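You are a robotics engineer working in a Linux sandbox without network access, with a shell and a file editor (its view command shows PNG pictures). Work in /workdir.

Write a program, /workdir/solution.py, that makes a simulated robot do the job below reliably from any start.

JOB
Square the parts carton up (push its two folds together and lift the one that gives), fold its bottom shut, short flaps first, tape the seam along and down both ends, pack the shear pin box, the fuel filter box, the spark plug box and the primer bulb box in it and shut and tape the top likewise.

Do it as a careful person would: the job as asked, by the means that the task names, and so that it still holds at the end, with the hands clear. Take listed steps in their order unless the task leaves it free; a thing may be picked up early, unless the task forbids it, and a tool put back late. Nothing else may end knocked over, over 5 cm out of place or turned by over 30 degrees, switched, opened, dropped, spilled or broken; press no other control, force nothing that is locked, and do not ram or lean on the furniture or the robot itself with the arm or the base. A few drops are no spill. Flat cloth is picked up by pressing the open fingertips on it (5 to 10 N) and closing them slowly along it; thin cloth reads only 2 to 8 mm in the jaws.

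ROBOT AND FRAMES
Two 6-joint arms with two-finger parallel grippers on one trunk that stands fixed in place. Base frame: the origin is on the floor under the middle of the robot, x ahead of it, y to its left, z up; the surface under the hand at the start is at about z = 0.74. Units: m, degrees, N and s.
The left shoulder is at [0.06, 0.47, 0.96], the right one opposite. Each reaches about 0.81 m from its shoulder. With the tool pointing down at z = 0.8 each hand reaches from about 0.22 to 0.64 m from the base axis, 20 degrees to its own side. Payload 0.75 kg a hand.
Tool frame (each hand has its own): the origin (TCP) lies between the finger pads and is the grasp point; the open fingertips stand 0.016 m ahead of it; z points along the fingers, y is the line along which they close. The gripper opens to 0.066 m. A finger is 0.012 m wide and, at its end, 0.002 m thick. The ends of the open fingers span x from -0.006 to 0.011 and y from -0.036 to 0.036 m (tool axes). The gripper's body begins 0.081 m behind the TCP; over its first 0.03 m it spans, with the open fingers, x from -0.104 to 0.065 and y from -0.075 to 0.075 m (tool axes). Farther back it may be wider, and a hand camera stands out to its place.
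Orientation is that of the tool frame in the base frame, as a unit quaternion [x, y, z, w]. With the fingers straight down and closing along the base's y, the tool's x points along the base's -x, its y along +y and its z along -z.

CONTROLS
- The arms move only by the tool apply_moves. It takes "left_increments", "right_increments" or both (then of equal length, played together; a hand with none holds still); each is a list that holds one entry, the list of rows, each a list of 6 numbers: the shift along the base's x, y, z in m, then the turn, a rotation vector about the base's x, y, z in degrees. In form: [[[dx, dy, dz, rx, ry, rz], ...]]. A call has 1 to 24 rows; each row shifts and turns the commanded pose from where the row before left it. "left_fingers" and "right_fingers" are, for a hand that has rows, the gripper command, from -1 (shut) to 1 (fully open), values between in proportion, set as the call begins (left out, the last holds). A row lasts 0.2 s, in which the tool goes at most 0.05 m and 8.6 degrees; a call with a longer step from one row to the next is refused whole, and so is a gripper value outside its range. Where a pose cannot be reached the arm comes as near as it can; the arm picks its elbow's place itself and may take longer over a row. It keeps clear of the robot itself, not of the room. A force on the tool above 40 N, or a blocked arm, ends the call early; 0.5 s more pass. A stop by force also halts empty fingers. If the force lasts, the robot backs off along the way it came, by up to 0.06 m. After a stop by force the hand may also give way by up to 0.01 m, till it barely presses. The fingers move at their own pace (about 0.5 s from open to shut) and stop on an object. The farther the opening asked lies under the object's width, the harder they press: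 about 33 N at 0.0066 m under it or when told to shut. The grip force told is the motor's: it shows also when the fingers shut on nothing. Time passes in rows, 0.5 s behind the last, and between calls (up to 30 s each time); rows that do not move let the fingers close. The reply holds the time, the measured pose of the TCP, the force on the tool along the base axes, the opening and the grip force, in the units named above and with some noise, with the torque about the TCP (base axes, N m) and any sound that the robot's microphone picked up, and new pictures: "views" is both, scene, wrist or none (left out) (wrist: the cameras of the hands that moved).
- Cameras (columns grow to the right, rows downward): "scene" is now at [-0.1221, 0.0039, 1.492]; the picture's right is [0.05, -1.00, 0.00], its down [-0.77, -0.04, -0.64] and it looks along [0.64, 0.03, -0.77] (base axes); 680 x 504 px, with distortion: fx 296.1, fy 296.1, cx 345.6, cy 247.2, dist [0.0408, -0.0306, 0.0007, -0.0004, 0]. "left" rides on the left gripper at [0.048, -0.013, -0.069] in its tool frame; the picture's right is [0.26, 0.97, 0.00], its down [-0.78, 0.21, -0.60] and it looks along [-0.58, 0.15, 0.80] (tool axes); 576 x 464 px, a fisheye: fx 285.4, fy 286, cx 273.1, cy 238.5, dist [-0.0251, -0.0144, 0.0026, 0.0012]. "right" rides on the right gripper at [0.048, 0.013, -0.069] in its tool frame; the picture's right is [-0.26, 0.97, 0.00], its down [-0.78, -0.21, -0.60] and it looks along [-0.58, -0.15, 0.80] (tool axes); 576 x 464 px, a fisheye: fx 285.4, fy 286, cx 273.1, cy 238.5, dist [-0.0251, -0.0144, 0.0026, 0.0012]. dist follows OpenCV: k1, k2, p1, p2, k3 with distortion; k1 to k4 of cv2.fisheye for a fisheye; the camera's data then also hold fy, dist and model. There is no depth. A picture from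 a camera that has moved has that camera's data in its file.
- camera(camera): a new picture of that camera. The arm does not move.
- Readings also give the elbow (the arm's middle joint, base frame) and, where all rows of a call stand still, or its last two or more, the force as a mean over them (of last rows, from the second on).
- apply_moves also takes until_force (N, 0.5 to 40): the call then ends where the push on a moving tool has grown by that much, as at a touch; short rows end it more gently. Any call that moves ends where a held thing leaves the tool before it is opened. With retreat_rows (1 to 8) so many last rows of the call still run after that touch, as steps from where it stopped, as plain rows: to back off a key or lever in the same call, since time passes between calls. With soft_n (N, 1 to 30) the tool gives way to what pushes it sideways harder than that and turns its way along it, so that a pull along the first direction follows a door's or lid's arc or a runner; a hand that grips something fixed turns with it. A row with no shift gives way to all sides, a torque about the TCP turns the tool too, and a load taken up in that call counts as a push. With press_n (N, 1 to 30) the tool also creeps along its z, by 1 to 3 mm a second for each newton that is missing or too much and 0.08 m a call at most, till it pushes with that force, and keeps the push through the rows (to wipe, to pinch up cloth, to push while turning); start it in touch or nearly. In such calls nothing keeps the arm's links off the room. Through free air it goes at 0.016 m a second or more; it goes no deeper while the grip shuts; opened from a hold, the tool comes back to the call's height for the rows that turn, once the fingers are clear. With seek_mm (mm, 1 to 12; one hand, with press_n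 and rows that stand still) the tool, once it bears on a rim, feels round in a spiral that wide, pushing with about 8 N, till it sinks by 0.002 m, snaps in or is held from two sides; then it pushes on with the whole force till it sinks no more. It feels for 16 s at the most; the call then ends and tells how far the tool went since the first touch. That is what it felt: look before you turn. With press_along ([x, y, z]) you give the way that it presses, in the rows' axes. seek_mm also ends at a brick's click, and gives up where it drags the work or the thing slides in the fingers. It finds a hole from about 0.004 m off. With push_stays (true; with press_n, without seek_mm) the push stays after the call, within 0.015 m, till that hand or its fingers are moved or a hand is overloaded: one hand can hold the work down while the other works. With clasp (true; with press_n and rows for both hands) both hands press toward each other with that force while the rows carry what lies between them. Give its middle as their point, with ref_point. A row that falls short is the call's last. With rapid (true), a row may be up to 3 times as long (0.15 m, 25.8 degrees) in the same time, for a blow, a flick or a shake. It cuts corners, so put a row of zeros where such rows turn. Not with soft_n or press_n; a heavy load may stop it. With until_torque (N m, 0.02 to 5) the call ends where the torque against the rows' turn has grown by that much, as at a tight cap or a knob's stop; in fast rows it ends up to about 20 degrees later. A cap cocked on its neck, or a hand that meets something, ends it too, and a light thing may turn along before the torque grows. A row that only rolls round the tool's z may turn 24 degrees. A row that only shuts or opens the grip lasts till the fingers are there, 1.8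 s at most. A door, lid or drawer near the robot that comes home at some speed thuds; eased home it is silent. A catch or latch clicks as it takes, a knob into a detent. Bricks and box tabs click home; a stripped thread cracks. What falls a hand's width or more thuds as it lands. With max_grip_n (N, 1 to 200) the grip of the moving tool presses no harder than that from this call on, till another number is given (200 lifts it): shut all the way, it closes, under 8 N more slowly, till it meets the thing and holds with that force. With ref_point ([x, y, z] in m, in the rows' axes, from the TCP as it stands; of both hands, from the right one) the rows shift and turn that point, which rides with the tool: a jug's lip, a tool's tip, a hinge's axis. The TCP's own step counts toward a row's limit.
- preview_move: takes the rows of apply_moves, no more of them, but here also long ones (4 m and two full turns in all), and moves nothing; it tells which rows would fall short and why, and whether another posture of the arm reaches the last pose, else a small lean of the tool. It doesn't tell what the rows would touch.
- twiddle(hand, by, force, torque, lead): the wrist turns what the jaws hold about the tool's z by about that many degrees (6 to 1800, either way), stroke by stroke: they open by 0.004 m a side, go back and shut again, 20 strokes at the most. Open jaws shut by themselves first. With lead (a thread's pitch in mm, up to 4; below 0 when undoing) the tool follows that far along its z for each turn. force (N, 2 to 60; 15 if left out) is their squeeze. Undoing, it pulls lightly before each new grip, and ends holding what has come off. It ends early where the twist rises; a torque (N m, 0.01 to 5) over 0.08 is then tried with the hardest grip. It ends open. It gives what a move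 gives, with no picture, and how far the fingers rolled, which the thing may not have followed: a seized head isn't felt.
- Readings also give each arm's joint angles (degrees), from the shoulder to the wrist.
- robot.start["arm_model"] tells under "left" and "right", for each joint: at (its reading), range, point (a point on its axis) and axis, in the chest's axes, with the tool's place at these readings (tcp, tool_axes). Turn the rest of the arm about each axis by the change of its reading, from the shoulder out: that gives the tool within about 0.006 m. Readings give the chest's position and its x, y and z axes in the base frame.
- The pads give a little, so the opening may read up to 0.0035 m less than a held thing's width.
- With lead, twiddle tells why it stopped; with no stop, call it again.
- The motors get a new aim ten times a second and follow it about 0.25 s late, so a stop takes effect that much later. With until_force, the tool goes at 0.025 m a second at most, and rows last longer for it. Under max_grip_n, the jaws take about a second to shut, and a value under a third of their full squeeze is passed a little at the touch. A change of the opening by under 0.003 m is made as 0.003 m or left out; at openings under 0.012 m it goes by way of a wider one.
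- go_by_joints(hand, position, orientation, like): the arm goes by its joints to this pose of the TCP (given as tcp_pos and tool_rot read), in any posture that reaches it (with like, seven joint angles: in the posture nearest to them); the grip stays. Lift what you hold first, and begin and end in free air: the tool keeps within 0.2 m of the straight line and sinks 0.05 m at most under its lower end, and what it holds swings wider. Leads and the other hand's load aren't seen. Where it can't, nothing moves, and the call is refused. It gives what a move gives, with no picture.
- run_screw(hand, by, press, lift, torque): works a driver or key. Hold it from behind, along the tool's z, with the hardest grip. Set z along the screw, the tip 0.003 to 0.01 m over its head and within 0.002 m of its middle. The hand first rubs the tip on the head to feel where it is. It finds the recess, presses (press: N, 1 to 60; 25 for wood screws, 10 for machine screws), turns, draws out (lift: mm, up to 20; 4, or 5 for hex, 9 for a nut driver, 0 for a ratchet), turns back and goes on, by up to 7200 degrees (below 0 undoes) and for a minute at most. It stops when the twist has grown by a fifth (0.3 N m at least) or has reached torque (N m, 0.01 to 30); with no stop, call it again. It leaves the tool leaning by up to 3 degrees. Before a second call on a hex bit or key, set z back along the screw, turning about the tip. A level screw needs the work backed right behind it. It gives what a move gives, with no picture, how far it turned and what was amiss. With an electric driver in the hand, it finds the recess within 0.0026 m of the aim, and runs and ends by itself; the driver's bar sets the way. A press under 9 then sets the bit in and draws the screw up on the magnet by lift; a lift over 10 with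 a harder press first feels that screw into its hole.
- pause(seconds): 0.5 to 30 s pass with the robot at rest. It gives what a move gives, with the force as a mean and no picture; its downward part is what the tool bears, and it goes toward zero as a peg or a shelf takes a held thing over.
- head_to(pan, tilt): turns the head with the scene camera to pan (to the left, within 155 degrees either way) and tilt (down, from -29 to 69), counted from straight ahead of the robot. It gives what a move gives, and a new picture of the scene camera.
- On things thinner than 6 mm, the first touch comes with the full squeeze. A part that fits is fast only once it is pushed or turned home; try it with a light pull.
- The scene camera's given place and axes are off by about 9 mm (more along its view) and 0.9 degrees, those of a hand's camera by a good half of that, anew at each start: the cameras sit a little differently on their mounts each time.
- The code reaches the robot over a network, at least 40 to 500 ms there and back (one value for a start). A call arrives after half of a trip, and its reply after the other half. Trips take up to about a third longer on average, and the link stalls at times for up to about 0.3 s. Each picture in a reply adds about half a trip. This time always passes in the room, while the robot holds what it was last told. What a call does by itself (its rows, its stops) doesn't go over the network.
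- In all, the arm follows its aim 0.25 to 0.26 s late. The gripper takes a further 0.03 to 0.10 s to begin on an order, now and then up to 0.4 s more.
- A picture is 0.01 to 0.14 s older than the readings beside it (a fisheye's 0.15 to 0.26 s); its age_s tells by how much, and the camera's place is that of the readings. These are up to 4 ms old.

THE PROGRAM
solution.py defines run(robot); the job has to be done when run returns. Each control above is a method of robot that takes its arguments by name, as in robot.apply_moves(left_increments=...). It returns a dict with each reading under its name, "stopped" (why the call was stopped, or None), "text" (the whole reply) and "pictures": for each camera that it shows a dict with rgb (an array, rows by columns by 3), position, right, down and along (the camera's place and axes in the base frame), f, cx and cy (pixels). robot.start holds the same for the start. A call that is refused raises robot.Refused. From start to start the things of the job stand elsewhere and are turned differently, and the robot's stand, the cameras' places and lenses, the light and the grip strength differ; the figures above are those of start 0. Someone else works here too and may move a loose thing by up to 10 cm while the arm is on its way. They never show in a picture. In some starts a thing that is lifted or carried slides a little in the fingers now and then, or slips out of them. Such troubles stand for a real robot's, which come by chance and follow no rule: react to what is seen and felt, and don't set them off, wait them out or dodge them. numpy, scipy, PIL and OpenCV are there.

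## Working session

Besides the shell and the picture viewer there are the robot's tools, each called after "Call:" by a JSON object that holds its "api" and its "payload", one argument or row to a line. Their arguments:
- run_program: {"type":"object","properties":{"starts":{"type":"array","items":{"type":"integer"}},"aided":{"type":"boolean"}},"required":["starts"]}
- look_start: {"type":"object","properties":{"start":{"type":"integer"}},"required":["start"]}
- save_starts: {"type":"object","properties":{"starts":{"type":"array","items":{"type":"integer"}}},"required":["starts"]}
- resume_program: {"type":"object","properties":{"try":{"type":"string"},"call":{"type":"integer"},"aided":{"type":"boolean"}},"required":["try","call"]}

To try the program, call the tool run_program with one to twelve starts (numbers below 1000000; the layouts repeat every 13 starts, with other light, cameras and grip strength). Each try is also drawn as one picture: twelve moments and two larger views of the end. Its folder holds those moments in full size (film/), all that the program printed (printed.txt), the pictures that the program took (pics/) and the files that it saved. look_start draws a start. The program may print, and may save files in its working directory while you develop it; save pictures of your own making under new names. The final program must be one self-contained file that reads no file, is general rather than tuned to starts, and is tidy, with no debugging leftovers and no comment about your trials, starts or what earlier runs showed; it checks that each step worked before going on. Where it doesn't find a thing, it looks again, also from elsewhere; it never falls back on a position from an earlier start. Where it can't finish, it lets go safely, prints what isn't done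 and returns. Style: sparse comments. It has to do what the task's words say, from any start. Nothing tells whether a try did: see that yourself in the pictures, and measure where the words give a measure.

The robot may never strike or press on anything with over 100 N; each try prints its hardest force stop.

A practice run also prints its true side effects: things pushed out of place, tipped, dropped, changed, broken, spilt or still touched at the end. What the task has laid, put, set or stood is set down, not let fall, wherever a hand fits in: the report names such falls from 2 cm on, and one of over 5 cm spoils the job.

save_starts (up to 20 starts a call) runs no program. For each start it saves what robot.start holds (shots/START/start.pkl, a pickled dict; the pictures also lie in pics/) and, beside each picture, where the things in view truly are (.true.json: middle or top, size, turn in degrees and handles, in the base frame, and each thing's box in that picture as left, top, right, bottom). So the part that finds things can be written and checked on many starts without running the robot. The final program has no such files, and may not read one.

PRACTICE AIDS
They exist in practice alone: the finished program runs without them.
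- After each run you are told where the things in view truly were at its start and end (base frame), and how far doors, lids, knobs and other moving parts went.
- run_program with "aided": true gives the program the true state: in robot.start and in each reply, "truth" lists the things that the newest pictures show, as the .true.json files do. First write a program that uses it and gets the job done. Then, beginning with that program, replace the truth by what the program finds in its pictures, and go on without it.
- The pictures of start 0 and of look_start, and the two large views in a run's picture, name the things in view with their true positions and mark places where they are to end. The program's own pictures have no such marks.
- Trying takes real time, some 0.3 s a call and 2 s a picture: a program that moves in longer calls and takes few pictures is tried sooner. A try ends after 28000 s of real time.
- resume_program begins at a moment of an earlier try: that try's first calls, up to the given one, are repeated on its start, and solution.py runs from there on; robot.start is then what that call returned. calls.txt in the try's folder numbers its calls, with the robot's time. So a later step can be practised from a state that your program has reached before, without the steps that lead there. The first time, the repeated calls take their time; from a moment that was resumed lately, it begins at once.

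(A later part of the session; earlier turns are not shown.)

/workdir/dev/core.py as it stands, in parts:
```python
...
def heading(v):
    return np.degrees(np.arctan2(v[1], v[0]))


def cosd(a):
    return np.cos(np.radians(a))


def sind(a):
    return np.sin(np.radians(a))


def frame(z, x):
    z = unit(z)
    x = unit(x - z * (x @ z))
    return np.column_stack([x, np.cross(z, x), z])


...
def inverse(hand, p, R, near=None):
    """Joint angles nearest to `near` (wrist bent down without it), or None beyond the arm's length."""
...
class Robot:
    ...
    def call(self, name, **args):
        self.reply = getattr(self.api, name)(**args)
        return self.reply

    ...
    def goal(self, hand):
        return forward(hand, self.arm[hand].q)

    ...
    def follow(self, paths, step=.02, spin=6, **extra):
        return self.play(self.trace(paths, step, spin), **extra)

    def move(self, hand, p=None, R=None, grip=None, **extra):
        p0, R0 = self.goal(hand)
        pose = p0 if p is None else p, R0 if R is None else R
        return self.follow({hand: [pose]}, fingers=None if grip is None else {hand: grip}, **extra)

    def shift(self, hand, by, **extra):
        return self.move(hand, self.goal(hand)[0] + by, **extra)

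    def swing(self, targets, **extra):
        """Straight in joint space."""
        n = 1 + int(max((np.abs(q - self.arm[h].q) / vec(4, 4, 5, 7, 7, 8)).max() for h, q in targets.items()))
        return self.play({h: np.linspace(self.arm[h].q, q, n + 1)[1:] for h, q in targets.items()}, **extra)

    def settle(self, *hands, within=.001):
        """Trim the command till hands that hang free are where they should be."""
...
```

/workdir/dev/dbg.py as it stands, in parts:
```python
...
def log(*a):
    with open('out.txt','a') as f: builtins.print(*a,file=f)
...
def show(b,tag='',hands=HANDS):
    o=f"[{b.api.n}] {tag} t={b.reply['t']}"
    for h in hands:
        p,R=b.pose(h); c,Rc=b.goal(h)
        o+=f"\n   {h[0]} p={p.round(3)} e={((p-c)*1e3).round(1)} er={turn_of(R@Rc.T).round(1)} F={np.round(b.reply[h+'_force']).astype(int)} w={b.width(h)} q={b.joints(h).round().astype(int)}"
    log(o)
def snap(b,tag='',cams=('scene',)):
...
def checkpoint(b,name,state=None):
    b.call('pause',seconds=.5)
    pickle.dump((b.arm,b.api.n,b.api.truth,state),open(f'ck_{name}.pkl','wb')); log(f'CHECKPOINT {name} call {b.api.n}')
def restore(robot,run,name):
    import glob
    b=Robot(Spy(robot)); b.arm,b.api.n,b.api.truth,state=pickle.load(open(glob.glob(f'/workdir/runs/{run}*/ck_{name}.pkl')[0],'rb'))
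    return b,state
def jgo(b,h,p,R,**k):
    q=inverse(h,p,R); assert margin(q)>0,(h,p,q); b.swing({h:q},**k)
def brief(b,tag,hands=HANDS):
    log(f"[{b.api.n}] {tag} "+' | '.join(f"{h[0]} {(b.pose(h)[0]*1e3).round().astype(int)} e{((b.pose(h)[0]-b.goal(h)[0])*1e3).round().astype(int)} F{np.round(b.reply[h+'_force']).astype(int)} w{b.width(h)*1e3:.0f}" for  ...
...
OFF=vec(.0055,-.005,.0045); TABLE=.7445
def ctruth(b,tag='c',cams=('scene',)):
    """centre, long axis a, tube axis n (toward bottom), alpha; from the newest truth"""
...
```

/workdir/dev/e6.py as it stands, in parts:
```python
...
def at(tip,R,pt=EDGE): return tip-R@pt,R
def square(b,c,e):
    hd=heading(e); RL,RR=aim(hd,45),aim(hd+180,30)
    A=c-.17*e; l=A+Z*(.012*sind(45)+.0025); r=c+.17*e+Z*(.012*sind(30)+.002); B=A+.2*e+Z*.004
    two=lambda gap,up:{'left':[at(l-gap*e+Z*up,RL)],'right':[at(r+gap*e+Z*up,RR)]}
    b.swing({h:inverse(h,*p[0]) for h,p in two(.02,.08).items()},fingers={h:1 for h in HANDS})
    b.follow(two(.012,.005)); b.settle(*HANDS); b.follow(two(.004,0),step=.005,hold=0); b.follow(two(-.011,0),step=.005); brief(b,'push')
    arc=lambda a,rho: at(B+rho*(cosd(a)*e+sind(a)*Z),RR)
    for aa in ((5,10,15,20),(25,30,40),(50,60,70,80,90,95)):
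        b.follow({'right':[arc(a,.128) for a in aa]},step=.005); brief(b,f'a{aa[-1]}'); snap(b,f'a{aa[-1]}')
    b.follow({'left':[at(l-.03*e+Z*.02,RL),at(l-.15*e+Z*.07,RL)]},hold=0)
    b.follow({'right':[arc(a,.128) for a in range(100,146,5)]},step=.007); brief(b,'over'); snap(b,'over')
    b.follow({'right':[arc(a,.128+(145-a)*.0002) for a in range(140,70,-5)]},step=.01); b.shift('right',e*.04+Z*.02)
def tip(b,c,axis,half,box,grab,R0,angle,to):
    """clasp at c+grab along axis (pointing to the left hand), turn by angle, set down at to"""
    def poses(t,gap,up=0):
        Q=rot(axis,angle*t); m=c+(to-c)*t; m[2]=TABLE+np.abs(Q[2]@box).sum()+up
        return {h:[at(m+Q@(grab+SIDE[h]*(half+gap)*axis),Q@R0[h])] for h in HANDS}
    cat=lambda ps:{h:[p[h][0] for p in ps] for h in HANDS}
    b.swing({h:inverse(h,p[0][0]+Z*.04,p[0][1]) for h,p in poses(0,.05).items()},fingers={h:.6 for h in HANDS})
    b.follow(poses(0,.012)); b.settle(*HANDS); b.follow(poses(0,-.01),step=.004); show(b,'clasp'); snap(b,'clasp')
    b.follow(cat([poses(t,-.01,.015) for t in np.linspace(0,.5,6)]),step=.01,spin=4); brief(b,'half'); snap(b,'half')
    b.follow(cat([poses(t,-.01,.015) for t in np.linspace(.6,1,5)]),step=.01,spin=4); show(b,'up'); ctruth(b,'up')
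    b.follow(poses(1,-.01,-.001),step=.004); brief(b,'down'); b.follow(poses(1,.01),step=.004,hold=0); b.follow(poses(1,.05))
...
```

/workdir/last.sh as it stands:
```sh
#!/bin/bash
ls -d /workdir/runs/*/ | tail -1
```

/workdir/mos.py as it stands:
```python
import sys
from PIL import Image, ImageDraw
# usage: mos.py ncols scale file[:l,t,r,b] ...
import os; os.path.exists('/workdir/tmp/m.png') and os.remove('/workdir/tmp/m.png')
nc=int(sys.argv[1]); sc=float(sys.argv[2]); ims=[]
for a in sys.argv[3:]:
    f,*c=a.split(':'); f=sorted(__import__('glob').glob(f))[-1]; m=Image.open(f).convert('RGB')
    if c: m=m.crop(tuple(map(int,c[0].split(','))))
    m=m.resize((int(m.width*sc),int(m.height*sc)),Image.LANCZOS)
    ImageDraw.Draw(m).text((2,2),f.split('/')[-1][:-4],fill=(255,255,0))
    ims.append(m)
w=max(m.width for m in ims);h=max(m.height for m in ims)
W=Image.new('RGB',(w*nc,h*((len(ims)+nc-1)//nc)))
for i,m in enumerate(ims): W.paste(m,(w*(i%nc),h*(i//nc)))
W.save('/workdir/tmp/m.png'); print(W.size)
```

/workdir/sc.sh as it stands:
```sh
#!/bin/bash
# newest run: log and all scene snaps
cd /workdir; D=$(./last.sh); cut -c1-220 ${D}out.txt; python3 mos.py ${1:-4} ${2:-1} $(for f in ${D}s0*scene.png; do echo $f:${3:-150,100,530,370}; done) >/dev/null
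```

```bash
cd /workdir && cat > dev/e7.py <<'E'
from e6 import *
def F(b,h):
    r=b.call('pause',seconds=.5); return np.array(r[h+'_force'])
def pos(b):
    b.api.camera(camera='scene'); return b.api.truth['back wall']['centre'],b.api.truth['left wall']['centre']
def run(robot):
    b,_=restore(robot,'013','clear'); h='right'
    jgo(b,h,vec(.35,-.13,.82),aim(90,10),fingers={h:1}); b.move(h,vec(.35,-.13,.775)); b.move(h,vec(.35,-.13,.757),step=.004); brief(b,'press',[h]); log(pos(b))
    for k in range(4):
        b.shift(h,-Y*.012,step=.004); brief(b,'drag',[h]); log(pos(b))
    b.shift(h,Z*.05)
    g='left'; jgo(b,g,vec(.35,.03,.82),aim(-90,20),fingers={g:1}); b.move(g,vec(.35,.03,.775)); b.move(g,vec(.35,.03,.745),step=.004); brief(b,'hold',[g])
    b.move(h,vec(.35,-.15,.78)); b.move(h,vec(.35,-.15,.760),step=.004); brief(b,'press',[h]); log(pos(b))
    for k in range(4):
        b.shift(h,-Y*.012,step=.004); brief(b,'drag'); log(pos(b))
E
```

```text
(no output)
```

Call:
{"api": "resume_program", "payload": {
  "try": "013_start0",
  "call": 77,
  "aided": true
}}

```text
start 0: the program ran to its end; ended at 158 s after 27 calls; force stops 0; side effects: parcel back is still touched; parcel left is still touched; picture: runs/023_start0/film.png
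truly, at the start (base frame, m): shear pin box middle [0.334, -0.263, 0.752], turned -90.0 degrees; parts carton inside top [0.304, 0.028, 0.813], turned -89.0 degrees; fuel filter box middle [0.548, 0.179, 0.758], turned 134.0 degrees; spark plug box middle [0.325, 0.206, 0.753], turned 172.0 degrees; primer bulb box middle [0.612, -0.16, 0.756], turned -104.0 degrees; parts carton back wall middle [0.348, -0.111, 0.751], turned to 178.0 degrees (shut 90.0, open 0.0); parts carton back bottom flap middle [0.264, -0.112, 0.751], turned to 0.0 degrees (shut 90.0, open 0.0); parts carton back top flap middle [0.431, -0.11, 0.751], turned to 0.0 degrees (shut 90.0, open 0.0); parts carton left wall middle [0.346, 0.059, 0.748], turned to 2.0 degrees (shut 90.0, open 0.0); parts carton left bottom flap middle [0.266, 0.058, 0.748], turned to 0.0 degrees (shut 90.0, open 0.0); parts carton front bottom flap middle [0.262, 0.028, 0.742], turned to 0.0 degrees (shut 90.0, open 0.0); parts carton front top flap middle [0.43, 0.03, 0.742], turned to 0.0 degrees (shut 90.0, open 0.0); parts carton left top flap middle [0.426, 0.06, 0.748], turned to 0.0 degrees (shut 90.0, open 0.0); red tape gun middle [0.445, -0.406, 0.769], turned 10.0 degrees
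truly, at the end (base frame, m): parts carton middle [0.352, -0.02, 0.742], turned -88.0 degrees; shear pin box middle [0.547, -0.242, 0.752], turned -90.0 degrees; parts carton inside top [0.31, -0.022, 0.813], turned -88.0 degrees; fuel filter box middle [0.548, 0.179, 0.758], turned 134.0 degrees; spark plug box middle [0.496, 0.326, 0.753], turned 172.0 degrees; primer bulb box middle [0.612, -0.16, 0.756], turned -104.0 degrees; parts carton left wall middle [0.351, 0.01, 0.748], turned to 2.0 degrees (shut 90.0, open 0.0); parts carton back wall middle [0.358, -0.16, 0.751], turned to 178.0 degrees (shut 90.0, open 0.0); parts carton back bottom flap middle [0.274, -0.163, 0.751], turned to 0.0 degrees (shut 90.0, open 0.0); parts carton left bottom flap middle [0.271, 0.007, 0.748], turned to 0.0 degrees (shut 90.0, open 0.0); parts carton left top flap middle [0.431, 0.014, 0.748], turned to 0.0 degrees (shut 90.0, open 0.0); parts carton front bottom flap middle [0.268, -0.023, 0.742], turned to 0.1 degrees (shut 90.0, open 0.0); parts carton back top flap middle [0.442, -0.156, 0.751], turned to 0.0 degrees (shut 90.0, open 0.0); parts carton front top flap middle [0.436, -0.016, 0.742], turned to 0.0 degrees (shut 90.0, open 0.0); red tape gun middle [0.445, -0.406, 0.769], turned 10.0 degrees
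truly, parts that move: parts carton back wall turns from 90 (shut) to 0 (open) degrees: 178 at the start, 178 to 178 on the way, 178 at the end; parts carton back bottom flap turns from 90 (shut) to 0 (open) degrees: 0 at the start, 0 to 0 on the way, 0 at the end; parts carton back top flap turns from 90 (shut) to 0 (open) degrees: 0 at the start, 0 to 0 on the way, 0 at the end; parts carton left wall turns from 90 (shut) to 0 (open) degrees: 2 at the start, 2 to 2 on the way, 2 at the end; parts carton left bottom flap turns from 90 (shut) to 0 (open) degrees: 0 at the start, 0 to 0 on the way, 0 at the end; parts carton front bottom flap turns from 90 (shut) to 0 (open) degrees: 0 at the start, 0 to 0.1 on the way, 0.1 at the end; parts carton front top flap turns from 90 (shut) to 0 (open) degrees: 0 at the start, 0 to 0 on the way, 0 at the end; parts carton left top flap turns from 90 (shut) to 0 (open) degrees: 0 at the start, 0 to 0 on the way, 0 at the end
```

```bash
cd /workdir; cat $(./last.sh)out.txt
```

```text
[80] press r [ 351 -129  769] e[ 1  1 12] F[-10 -10  14] w66
([0.349, -0.109, 0.749], [0.348, 0.061, 0.753])
[82] drag r [ 352 -134  769] e[ 2  8 12] F[0 6 8] w66
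([0.35, -0.113, 0.749], [0.348, 0.057, 0.753])
[84] drag r [ 352 -146  769] e[ 2  8 12] F[ 0  4 10] w66
([0.351, -0.124, 0.749], [0.348, 0.046, 0.753])
[86] drag r [ 352 -158  769] e[ 2  8 12] F[ 0  3 10] w66
([0.351, -0.135, 0.749], [0.347, 0.035, 0.753])
[88] drag r [ 353 -170  769] e[ 3  8 12] F[ 3  5 12] w66
([0.351, -0.146, 0.749], [0.346, 0.024, 0.753])
[93] hold l [354  22 771] e[ 4 -8 26] F[-6 10 22] w66
[95] press r [ 349 -152  771] e[-1 -2 11] F[ -8 -10  17] w65
([0.357, -0.157, 0.751], [0.35, 0.013, 0.748])
[97] drag l [355  22 771] e[ 5 -8 26] F[-5  6 18] w66 | r [ 350 -153  771] e[ 0  9 11] F[0 5 8] w66
([0.357, -0.158, 0.751], [0.35, 0.012, 0.748])
[99] drag l [355  21 772] e[ 5 -9 27] F[-4  5 18] w66 | r [ 351 -165  771] e[ 1  9 11] F[ 1  7 11] w66
([0.358, -0.159, 0.751], [0.35, 0.011, 0.748])
[101] drag l [355  21 772] e[ 5 -9 27] F[-3  5 17] w66 | r [ 351 -176  772] e[ 1 10 12] F[1 6 8] w66
([0.358, -0.159, 0.751], [0.351, 0.011, 0.748])
[103] drag l [355  20 772] e[  5 -10  27] F[-4  2 16] w66 | r [ 352 -187  772] e[ 2 11 12] F[ 1  7 11] w66
([0.358, -0.16, 0.751], [0.351, 0.01, 0.748])
```

```bash
cd /workdir
cat > dev/e7.py <<'E'
from e6 import *
TIP=vec(0,0,.016)
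def stand(b,h,c,n,al,to):
    s=SIDE[h]; k=np.cross(Z,-n)   # turning about k lifts n
    def pose(t,bend,depth=.047,drop=0,up=0):
        Q=rot(k,90*t); m=c+(to-c)*t; m[2]=TABLE+.119*sind(90*t)+.074*cosd(90*t)+up
        B=Q@rot(k,bend); z=B@(-n*cosd(40)-s*k*sind(40)); y=B@Z
        R=frame(z,np.cross(y,z)*s)
        return m+Q@(n*.048+Z*.072-k*.07*cosd(al))+B@n*depth-Z*drop,R
    p,R=pose(0,28,drop=.018); log(p,inverse(h,p,R))
    jgo(b,h,p+n*.035+Z*.1,R,fingers={h:1}); b.move(h,p+n*.04); b.settle(h); b.move(h,p,step=.01); show(b,'at',[h]); snap(b,'at',('scene',h))
    b.move(h,*pose(0,28),grip=-1,step=.005,hold=4); brief(b,'pinch',[h]); ctruth(b,'pinch')
    for ts in ((.1,.2,.3),(.4,.5,.6),(.7,.8,.9,1)):
        b.follow({h:[pose(t,28*(1-t),up=.003) for t in ts]},step=.012,spin=4); brief(b,'t',[h]); ctruth(b,f't{ts[-1]*10:.0f}')
    b.move(h,*pose(1,0),step=.004); b.move(h,grip=.3,hold=4); ctruth(b,'open'); b.shift(h,Z*.06)
def run(robot):
    b,_=restore(robot,'020','sq'); c,a,n,al=ctruth(b,'c')
    b.swing({'left':inverse('left',vec(.33,.33,.95),aim(-70,40))})
    stand(b,'right',c,n,al,vec(.38,0,0))
    ctruth(b,'upright'); checkpoint(b,'upright')
E
```

```text
(no output)
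```

Call:
{"api": "resume_program", "payload": {
  "try": "020_start0",
  "call": 99,
  "aided": true
}}

```text
start 0: the program ran to its end; ended at 201 s after 21 calls; force stops 0; side effects: none; picture: runs/024_start0/film.png
truly, at the start (base frame, m): shear pin box middle [0.334, -0.263, 0.752], turned -90.0 degrees; parts carton inside top [0.304, 0.028, 0.813], turned -89.0 degrees; fuel filter box middle [0.548, 0.179, 0.758], turned 134.0 degrees; spark plug box middle [0.325, 0.206, 0.753], turned 172.0 degrees; primer bulb box middle [0.612, -0.16, 0.756], turned -104.0 degrees; parts carton back wall middle [0.348, -0.111, 0.751], turned to 178.0 degrees (shut 90.0, open 0.0); parts carton back bottom flap middle [0.264, -0.112, 0.751], turned to 0.0 degrees (shut 90.0, open 0.0); parts carton back top flap middle [0.431, -0.11, 0.751], turned to 0.0 degrees (shut 90.0, open 0.0); parts carton left wall middle [0.346, 0.059, 0.748], turned to 2.0 degrees (shut 90.0, open 0.0); parts carton left bottom flap middle [0.266, 0.058, 0.748], turned to 0.0 degrees (shut 90.0, open 0.0); parts carton front bottom flap middle [0.262, 0.028, 0.742], turned to 0.0 degrees (shut 90.0, open 0.0); parts carton front top flap middle [0.43, 0.03, 0.742], turned to 0.0 degrees (shut 90.0, open 0.0); parts carton left top flap middle [0.426, 0.06, 0.748], turned to 0.0 degrees (shut 90.0, open 0.0); red tape gun middle [0.445, -0.406, 0.769], turned 10.0 degrees
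truly, at the end (base frame, m): parts carton middle [0.314, 0.047, 0.859], turned -88.0 degrees; shear pin box middle [0.547, -0.242, 0.752], turned -90.0 degrees; parts carton inside top [0.386, 0.049, 0.901], turned -88.0 degrees; fuel filter box middle [0.548, 0.179, 0.758], turned 134.0 degrees; spark plug box middle [0.496, 0.326, 0.753], turned 172.0 degrees; primer bulb box middle [0.612, -0.16, 0.756], turned -104.0 degrees; parts carton back bottom flap middle [0.454, 0.008, 0.943], turned to -3.3 degrees (shut 90.0, open 0.0); parts carton right bottom flap middle [0.385, -0.074, 0.939], turned to 0.0 degrees (shut 90.0, open 0.0); parts carton back wall middle [0.452, 0.008, 0.859], turned to 108.3 degrees (shut 90.0, open 0.0); parts carton front bottom flap middle [0.314, 0.047, 0.943], turned to 0.3 degrees (shut 90.0, open 0.0); parts carton left bottom flap middle [0.38, 0.129, 0.939], turned to -0.0 degrees (shut 90.0, open 0.0); parts carton right wall middle [0.386, -0.075, 0.859], turned to 71.7 degrees (shut 90.0, open 0.0); parts carton left wall middle [0.38, 0.129, 0.859], turned to 71.7 degrees (shut 90.0, open 0.0); parts carton back top flap middle [0.452, 0.008, 0.775], turned to 0.0 degrees (shut 90.0, open 0.0); parts carton right top flap middle [0.385, -0.074, 0.779], turned to 0.0 degrees (shut 90.0, open 0.0); parts carton left top flap middle [0.38, 0.129, 0.779], turned to 0.0 degrees (shut 90.0, open 0.0)
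truly, parts that move: parts carton back wall turns from 90 (shut) to 0 (open) degrees: 178 at the start, 95.9 to 178 on the way, 108.3 at the end; parts carton back bottom flap turns from 90 (shut) to 0 (open) degrees: 0 at the start, -16.6 to 0.1 on the way, -3.3 at the end; parts carton back top flap turns from 90 (shut) to 0 (open) degrees: 0 at the start, 0 to 0 on the way, 0 at the end; parts carton left wall turns from 90 (shut) to 0 (open) degrees: 2 at the start, 2 to 84.1 on the way, 71.7 at the end; parts carton left bottom flap turns from 90 (shut) to 0 (open) degrees: 0 at the start, 0 to 0 on the way, -0 at the end; parts carton front bottom flap turns from 90 (shut) to 0 (open) degrees: 0 at the start, 0 to 0.3 on the way, 0.3 at the end; parts carton front top flap turns from 90 (shut) to 0 (open) degrees: 0 at the start, 0 to 4 on the way, 1.5 at the end; parts carton left top flap turns from 90 (shut) to 0 (open) degrees: 0 at the start, 0 to 0 on the way, 0 at the end
```

```bash
/workdir/sc.sh
```

```text
   [100] c bw=96 lw=84 rw=84
      carton [346  50 813] a [ 0.02 -1.   -0.  ] n [-1.   -0.02  0.  ] al 84.1
[0.2627 0.0365 0.8946] [  79.4124   27.5062  113.1458 -124.4799   40.151    74.805 ]
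[104] at t=181.6
   r p=[0.263 0.036 0.893] e=[-0.1 -0.1 -2. ] er=[-0.5  0.3  0.2] F=[ 0 -3 -1] w=0.066 q=[  79   28  113 -124   40   74]
   [106] at bw=96 lw=84 rw=84
[107] pinch r [265  37 913] e[2 0 0] F[ 2  1 -2] w2
   [108] pinch bbf=-17 bw=116 ftf=4 lw=64
      carton [339  78 819] a [ 0.06 -1.   -0.01] n [-0.99 -0.06  0.15] al 63.6
[109] t r [316  26 984] e[-2  2 -3] F[-2 -2 -1] w2
   [110] t3 bbf=-8 bw=112 ftf=3 lw=68 rw=68
      carton [340  60 865] a [ 0.05 -1.   -0.  ] n [-0.78 -0.05  0.62] al 67.6
[111] t r [ 379   13 1010] e[ 0  2 -1] F[-2 -2 -3] w2
   [112] t6 bbf=-6 bw=106 lw=74 rw=74
      carton [360  41 887] a [ 0.04 -1.   -0.02] n [-0.52 -0.04  0.85] al 73.9
[113] t r [454  -5 966] e[2 0 5] F[-7 -6 -4] w2
   [114] t10 bbf=-3 bw=109 lw=71 rw=71
      carton [382  26 864] a [ 0.02 -1.   -0.03] n [-0.04 -0.03  1.  ] al 71.3
   [117] open bbf=-3 bw=108 ftf=2 lw=72 rw=72
      carton [383  27 859] a [ 0.03 -1.    0.  ] n [0. 0. 1.] al 71.7
   [119] upright bbf=-3 bw=108 lw=72 rw=72
      carton [383  27 859] a [ 0.03 -1.    0.  ] n [0. 0. 1.] al 71.7
CHECKPOINT upright call 120
```

View /workdir/tmp/m.png

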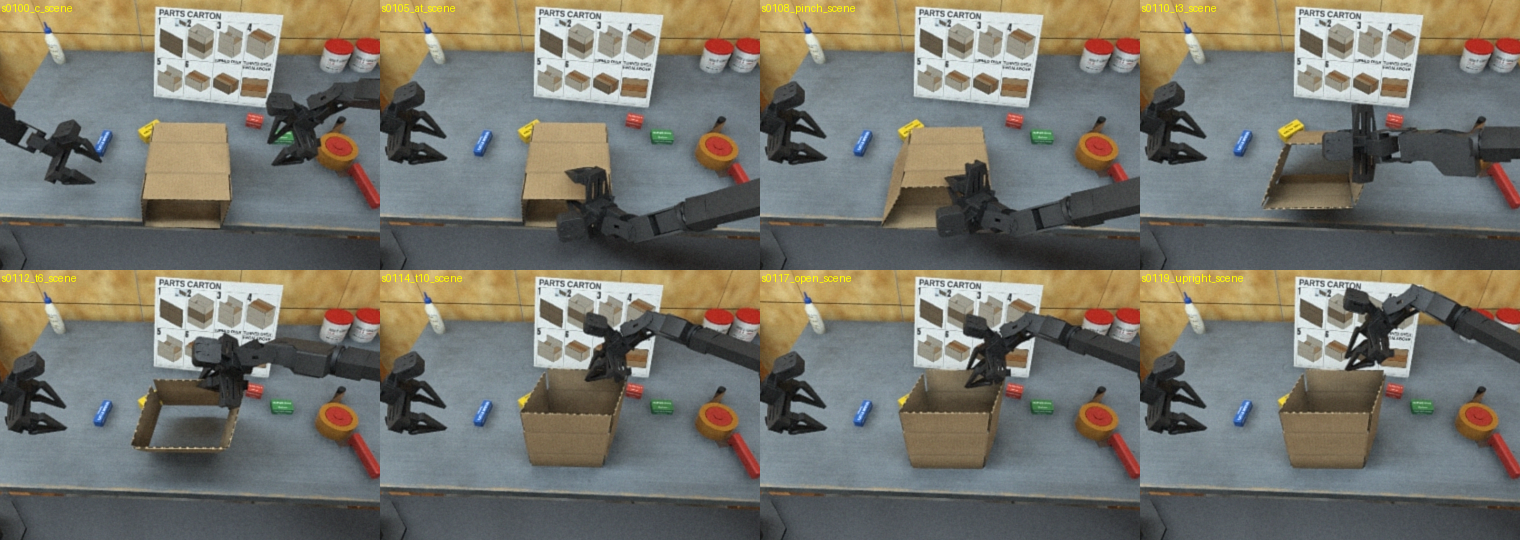

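```bash
cd /workdir && python3 - <<'E'
import re
s=open('dev/e6.py').read()
s=s.replace("for a in range(100,146,5)","for a in range(100,166,5)").replace("arc(a,.128+(145-a)*.0002) for a in range(140,70,-5)","arc(a,.128+(165-a)*.0002) for a in range(160,85,-5)").replace("l-.15*e+Z*.07","l-.17*e+Z*.09")
s=s[:s.index('def tip(')]
t=open('dev/e7.py').read()
s+=t[t.index('TIP='):t.index('def run')].replace("ctruth(b,f't{ts[-1]*10:.0f}')","").replace("; snap(b,'at',('scene',h))","").replace("ctruth(b,'open'); ","")
s+='''
def shorts(b,c,a,rim,end=150):
    """a points to the right hand's end"""
    out={'left':-a,'right':a}; R={h:aim(heading(-out[h]),18,SIDE[h]*90) for h in HANDS}
    def pose(h,ang,r=.04,off=0):
        d=-out[h]*sind(ang)+Z*cosd(ang); nrm=out[h]*cosd(ang)+Z*sind(ang)
        p=vec(c[0],c[1],rim-.004)+out[h]*.102+d*r+nrm*(.003+off)
        y=R[h][:,1]; return at(p,R[h],vec(0,.034*np.sign(y@-out[h]),.016))
    b.swing({h:inverse(h,*pose(h,0,.1,.02)) for h in HANDS},fingers={h:1 for h in HANDS})
    b.follow({h:[pose(h,0,.045,.015)] for h in HANDS}); b.settle(*HANDS); show(b,'pre'); snap(b,'pre')
    for aa in ((0,15,30,45),(60,75),(90,100),(110,120),(135,end)):
        b.follow({h:[pose(h,x) for x in aa] for h in HANDS},step=.006); brief(b,f's{aa[-1]}'); ctruth(b,f's{aa[-1]}')
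    b.follow({h:[pose(h,x) for x in (135,120,105,90)]+[pose(h,75,.04,.01)] for h in HANDS},step=.008); ctruth(b,'back')
    b.follow({h:[(b.goal(h)[0]+Z*.08+out[h]*.03,R[h])] for h in HANDS}); ctruth(b,'clear')
'''
open('dev/e6.py','w').write(s)
open('dev/e7.py','w').write('''from e6 import *
def run(robot):
    b,_=restore(robot,'013','clear')
    square(b,vec(.347,-.041,.74)+OFF,rot(Z,.7)@-Y)
    c,a,n,al=ctruth(b,'sq'); checkpoint(b,'sq')
    b.swing({'left':inverse('left',vec(.33,.33,.95),aim(-70,40))})
    stand(b,'right',c,n,al,vec(.39,-.03,0))
    c,a,n,al=ctruth(b,'upright'); checkpoint(b,'upright')
    b.shift('right',vec(-.04,-.1,0))
    shorts(b,c,a,c[2]+.048); checkpoint(b,'shorts')
''')
E
```

```text
(no output)
```

Call:
{"api": "resume_program", "payload": {
  "try": "013_start0",
  "call": 77,
  "aided": true
}}

```text
start 0: the program ran to its end; ended at 237 s after 61 calls; force stops 0; side effects: none; picture: runs/025_start0/film.png
truly, at the start (base frame, m): shear pin box middle [0.334, -0.263, 0.752], turned -90.0 degrees; parts carton inside top [0.304, 0.028, 0.813], turned -89.0 degrees; fuel filter box middle [0.548, 0.179, 0.758], turned 134.0 degrees; spark plug box middle [0.325, 0.206, 0.753], turned 172.0 degrees; primer bulb box middle [0.612, -0.16, 0.756], turned -104.0 degrees; parts carton back wall middle [0.348, -0.111, 0.751], turned to 178.0 degrees (shut 90.0, open 0.0); parts carton back bottom flap middle [0.264, -0.112, 0.751], turned to 0.0 degrees (shut 90.0, open 0.0); parts carton back top flap middle [0.431, -0.11, 0.751], turned to 0.0 degrees (shut 90.0, open 0.0); parts carton left wall middle [0.346, 0.059, 0.748], turned to 2.0 degrees (shut 90.0, open 0.0); parts carton left bottom flap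 middle [0.266, 0.058, 0.748], turned to 0.0 degrees (shut 90.0, open 0.0); parts carton front bottom flap middle [0.262, 0.028, 0.742], turned to 0.0 degrees (shut 90.0, open 0.0); parts carton front top flap middle [0.43, 0.03, 0.742], turned to 0.0 degrees (shut 90.0, open 0.0); parts carton left top flap middle [0.426, 0.06, 0.748], turned to 0.0 degrees (shut 90.0, open 0.0); red tape gun middle [0.445, -0.406, 0.769], turned 10.0 degrees
truly, at the end (base frame, m): parts carton middle [0.355, 0.24, 0.742], turned -81.0 degrees; shear pin box middle [0.547, -0.242, 0.752], turned -90.0 degrees; parts carton inside top [0.313, 0.233, 0.813], turned -81.0 degrees; fuel filter box middle [0.548, 0.179, 0.758], turned 134.0 degrees; spark plug box middle [0.501, 0.344, 0.753], turned 150.0 degrees; primer bulb box middle [0.612, -0.16, 0.756], turned -104.0 degrees; parts carton left wall middle [0.348, 0.282, 0.783], turned to 32.7 degrees (shut 90.0, open 0.0); parts carton back wall middle [0.374, 0.124, 0.821], turned to 147.3 degrees (shut 90.0, open 0.0); parts carton right wall middle [0.38, 0.082, 0.78], turned to 32.7 degrees (shut 90.0, open 0.0); parts carton left bottom flap middle [0.269, 0.269, 0.783], turned to 0.0 degrees (shut 90.0, open 0.0); parts carton left top flap middle [0.427, 0.294, 0.783], turned to 0.0 degrees (shut 90.0, open 0.0); parts carton back top flap middle [0.456, 0.137, 0.821], turned to 0.0 degrees (shut 90.0, open 0.0); parts carton back bottom flap middle [0.291, 0.11, 0.821], turned to -0.2 degrees (shut 90.0, open 0.0); parts carton right top flap middle [0.459, 0.095, 0.78], turned to 0.0 degrees (shut 90.0, open 0.0); parts carton right bottom flap middle [0.302, 0.069, 0.78], turned to -0.0 degrees (shut 90.0, open 0.0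); parts carton front bottom flap middle [0.272, 0.226, 0.742], turned to 0.1 degrees (shut 90.0, open 0.0)
truly, parts that move: parts carton back wall turns from 90 (shut) to 0 (open) degrees: 178 at the start, 82.6 to 178 on the way, 147.3 at the end; parts carton back bottom flap turns from 90 (shut) to 0 (open) degrees: 0 at the start, -0.2 to 0 on the way, -0.2 at the end; parts carton back top flap turns from 90 (shut) to 0 (open) degrees: 0 at the start, 0 to 0 on the way, 0 at the end; parts carton left wall turns from 90 (shut) to 0 (open) degrees: 2 at the start, 2 to 97.4 on the way, 32.7 at the end; parts carton left bottom flap turns from 90 (shut) to 0 (open) degrees: 0 at the start, 0 to 0 on the way, 0 at the end; parts carton front bottom flap turns from 90 (shut) to 0 (open) degrees: 0 at the start, 0 to 0.1 on the way, 0.1 at the end; parts carton front top flap turns from 90 (shut) to 0 (open) degrees: 0 at the start, 0 to 0.4 on the way, 0.4 at the end; parts carton left top flap turns from 90 (shut) to 0 (open) degrees: 0 at the start, 0 to 0 on the way, 0 at the end
```

```bash
/workdir/sc.sh 5 .8
```

```text
[84] push l [354 136 762] e[3 7 0] F[-1 10  3] w66 | r [ 357 -221  763] e[ 2 -3 -1] F[ 1 -5  0] w66
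[85] a20 l [353 135 762] e[3 7 0] F[-1 12  5] w66 | r [ 358 -219  798] e[  3 -10  -5] F[  3 -11  -1] w66
   [86] a20 bw=178 lw=2 rw=2
[87] a40 l [353 136 763] e[3 8 0] F[ 0 11  6] w66 | r [ 360 -193  843] e[ 5 -6  1] F[  1 -10   3] w66
   [88] a40 bw=142 lw=38 rw=38
[90] a95 l [351 134 762] e[ 0  5 -1] F[-1  6  1] w66 | r [359 -73 898] e[ 6  5 12] F[ 6  5 10] w66
   [91] a95 bw=83 lw=97 rw=97
[94] over l [348 309 854] e[0 0 1] F[ 4  0 -4] w66 | r [351  34 793] e[0 0 0] F[-4 -6 -1] w66
   [95] over bw=118 lw=62 rw=62
   [99] sq bw=127 lw=53 rw=53
      carton [338 156 800] a [ 0.03 -1.   -0.01] n [-1.   -0.03  0.  ] al 52.9
CHECKPOINT sq call 100
[0.2553 0.1056 0.8946] [  81.7656   36.0467   95.9871 -112.951    37.0722   61.731 ]
[107] at t=187.7
   r p=[0.255 0.104 0.892] e=[-0.7 -2.1 -2.7] er=[-0.6  0.2 -0.1] F=[ 0 -1 -2] w=0.066 q=[  82   36   96 -112   37   61]
[108] pinch r [255 105 912] e[ 0 -1  0] F[-1  0 -1] w0
   [109] pinch bw=130 lw=50 rw=50
      carton [370 148 798] a [ 0.15 -0.99 -0.01] n [-0.99 -0.15  0.  ] al 50.0
[110] t r [316  54 986] e[ 0  1 -2] F[ 1  4 -1] w0
[111] t r [ 382    1 1012] e[-1  0  1] F[-4 -4 -4] w0
[112] t r [463 -70 963] e[-1  0  1] F[-2 -1 -2] w0
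   [116] upright bw=130 lw=50 rw=50
      carton [370 148 798] a [ 0.15 -0.99 -0.01] n [-0.99 -0.15  0.  ] al 50.0
CHECKPOINT upright call 117
[122] pre t=217.4
   l p=[0.352 0.3   0.897] e=[-0.2  0.6 -0. ] er=[-0.1 -0.1  0.1] F=[ 3 -1  0] w=0.0658 q=[  21    0  125   21   48 -164]
   r p=[ 0.399 -0.013  0.894] e=[ 0.1 -0.5  0.1] er=[ 0.   0.1 -0. ] F=[-3 -3 -1] w=0.066 q=[  49   39   64   15   65 -145]
   [123] pre bw=130 lw=50 rw=50
[124] s45 l [357 258 880] e[-2  3 -2] F[-1  1 -1] w66 | r [393  32 878] e[ 1  1 -2] F[ 7 10  0] w66
   [125] s45 bw=130 lw=50 rw=50
      carton [370 150 797] a [ 0.15 -0.99 -0.01] n [-0.99 -0.15  0.  ] al 49.8
[126] s75 l [360 245 864] e[-1  2 -1] F[0 2 0] w66 | r [392  43 862] e[ 1  0 -1] F[ 7 10  0] w66
   [127] s75 bw=140 lw=40 rw=40
      carton [367 169 790] a [ 0.15 -0.99 -0.01] n [-0.99 -0.15  0.  ] al 40.5
[128] s100 l [360 243 846] e[-1  1 -1] F[-2  1 -1] w66 | r [392  46 848] e[1 0 2] F[-5 -9 -2] w66
   [129] s100 bw=146 lw=34 rw=34
      carton [366 178 784] a [ 0.15 -0.99 -0.01] n [-0.99 -0.15  0.  ] al 34.3
[130] s120 l [360 246 833] e[-1  1 -1] F[ 4 -1  0] w66 | r [391  43 834] e[0 1 1] F[ 1  2 -1] w66
   [131] s120 bw=147 lw=33 rw=33
      carton [364 182 782] a [ 0.15 -0.99 -0.01] n [-0.99 -0.15  0.  ] al 32.9
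[132] s150 l [357 261 818] e[-1  2 -1] F[ 2 -2 -2] w66 | r [393  31 817] e[0 2 0] F[ 0  0 -2] w66
   [133] s150 bw=153 lw=27 rw=27
      carton [365 178 776] a [ 0.16 -0.99 -0.03] n [-0.99 -0.16  0.  ] al 27.3
   [135] back bw=147 lw=33 rw=33
      carton [364 182 782] a [ 0.16 -0.99 -0.01] n [-0.99 -0.16  0.  ] al 32.7
   [137] clear bw=147 lw=33 rw=33
      carton [364 182 782] a [ 0.16 -0.99 -0.01] n [-0.99 -0.16  0.  ] al 32.7
CHECKPOINT shorts call 138
```

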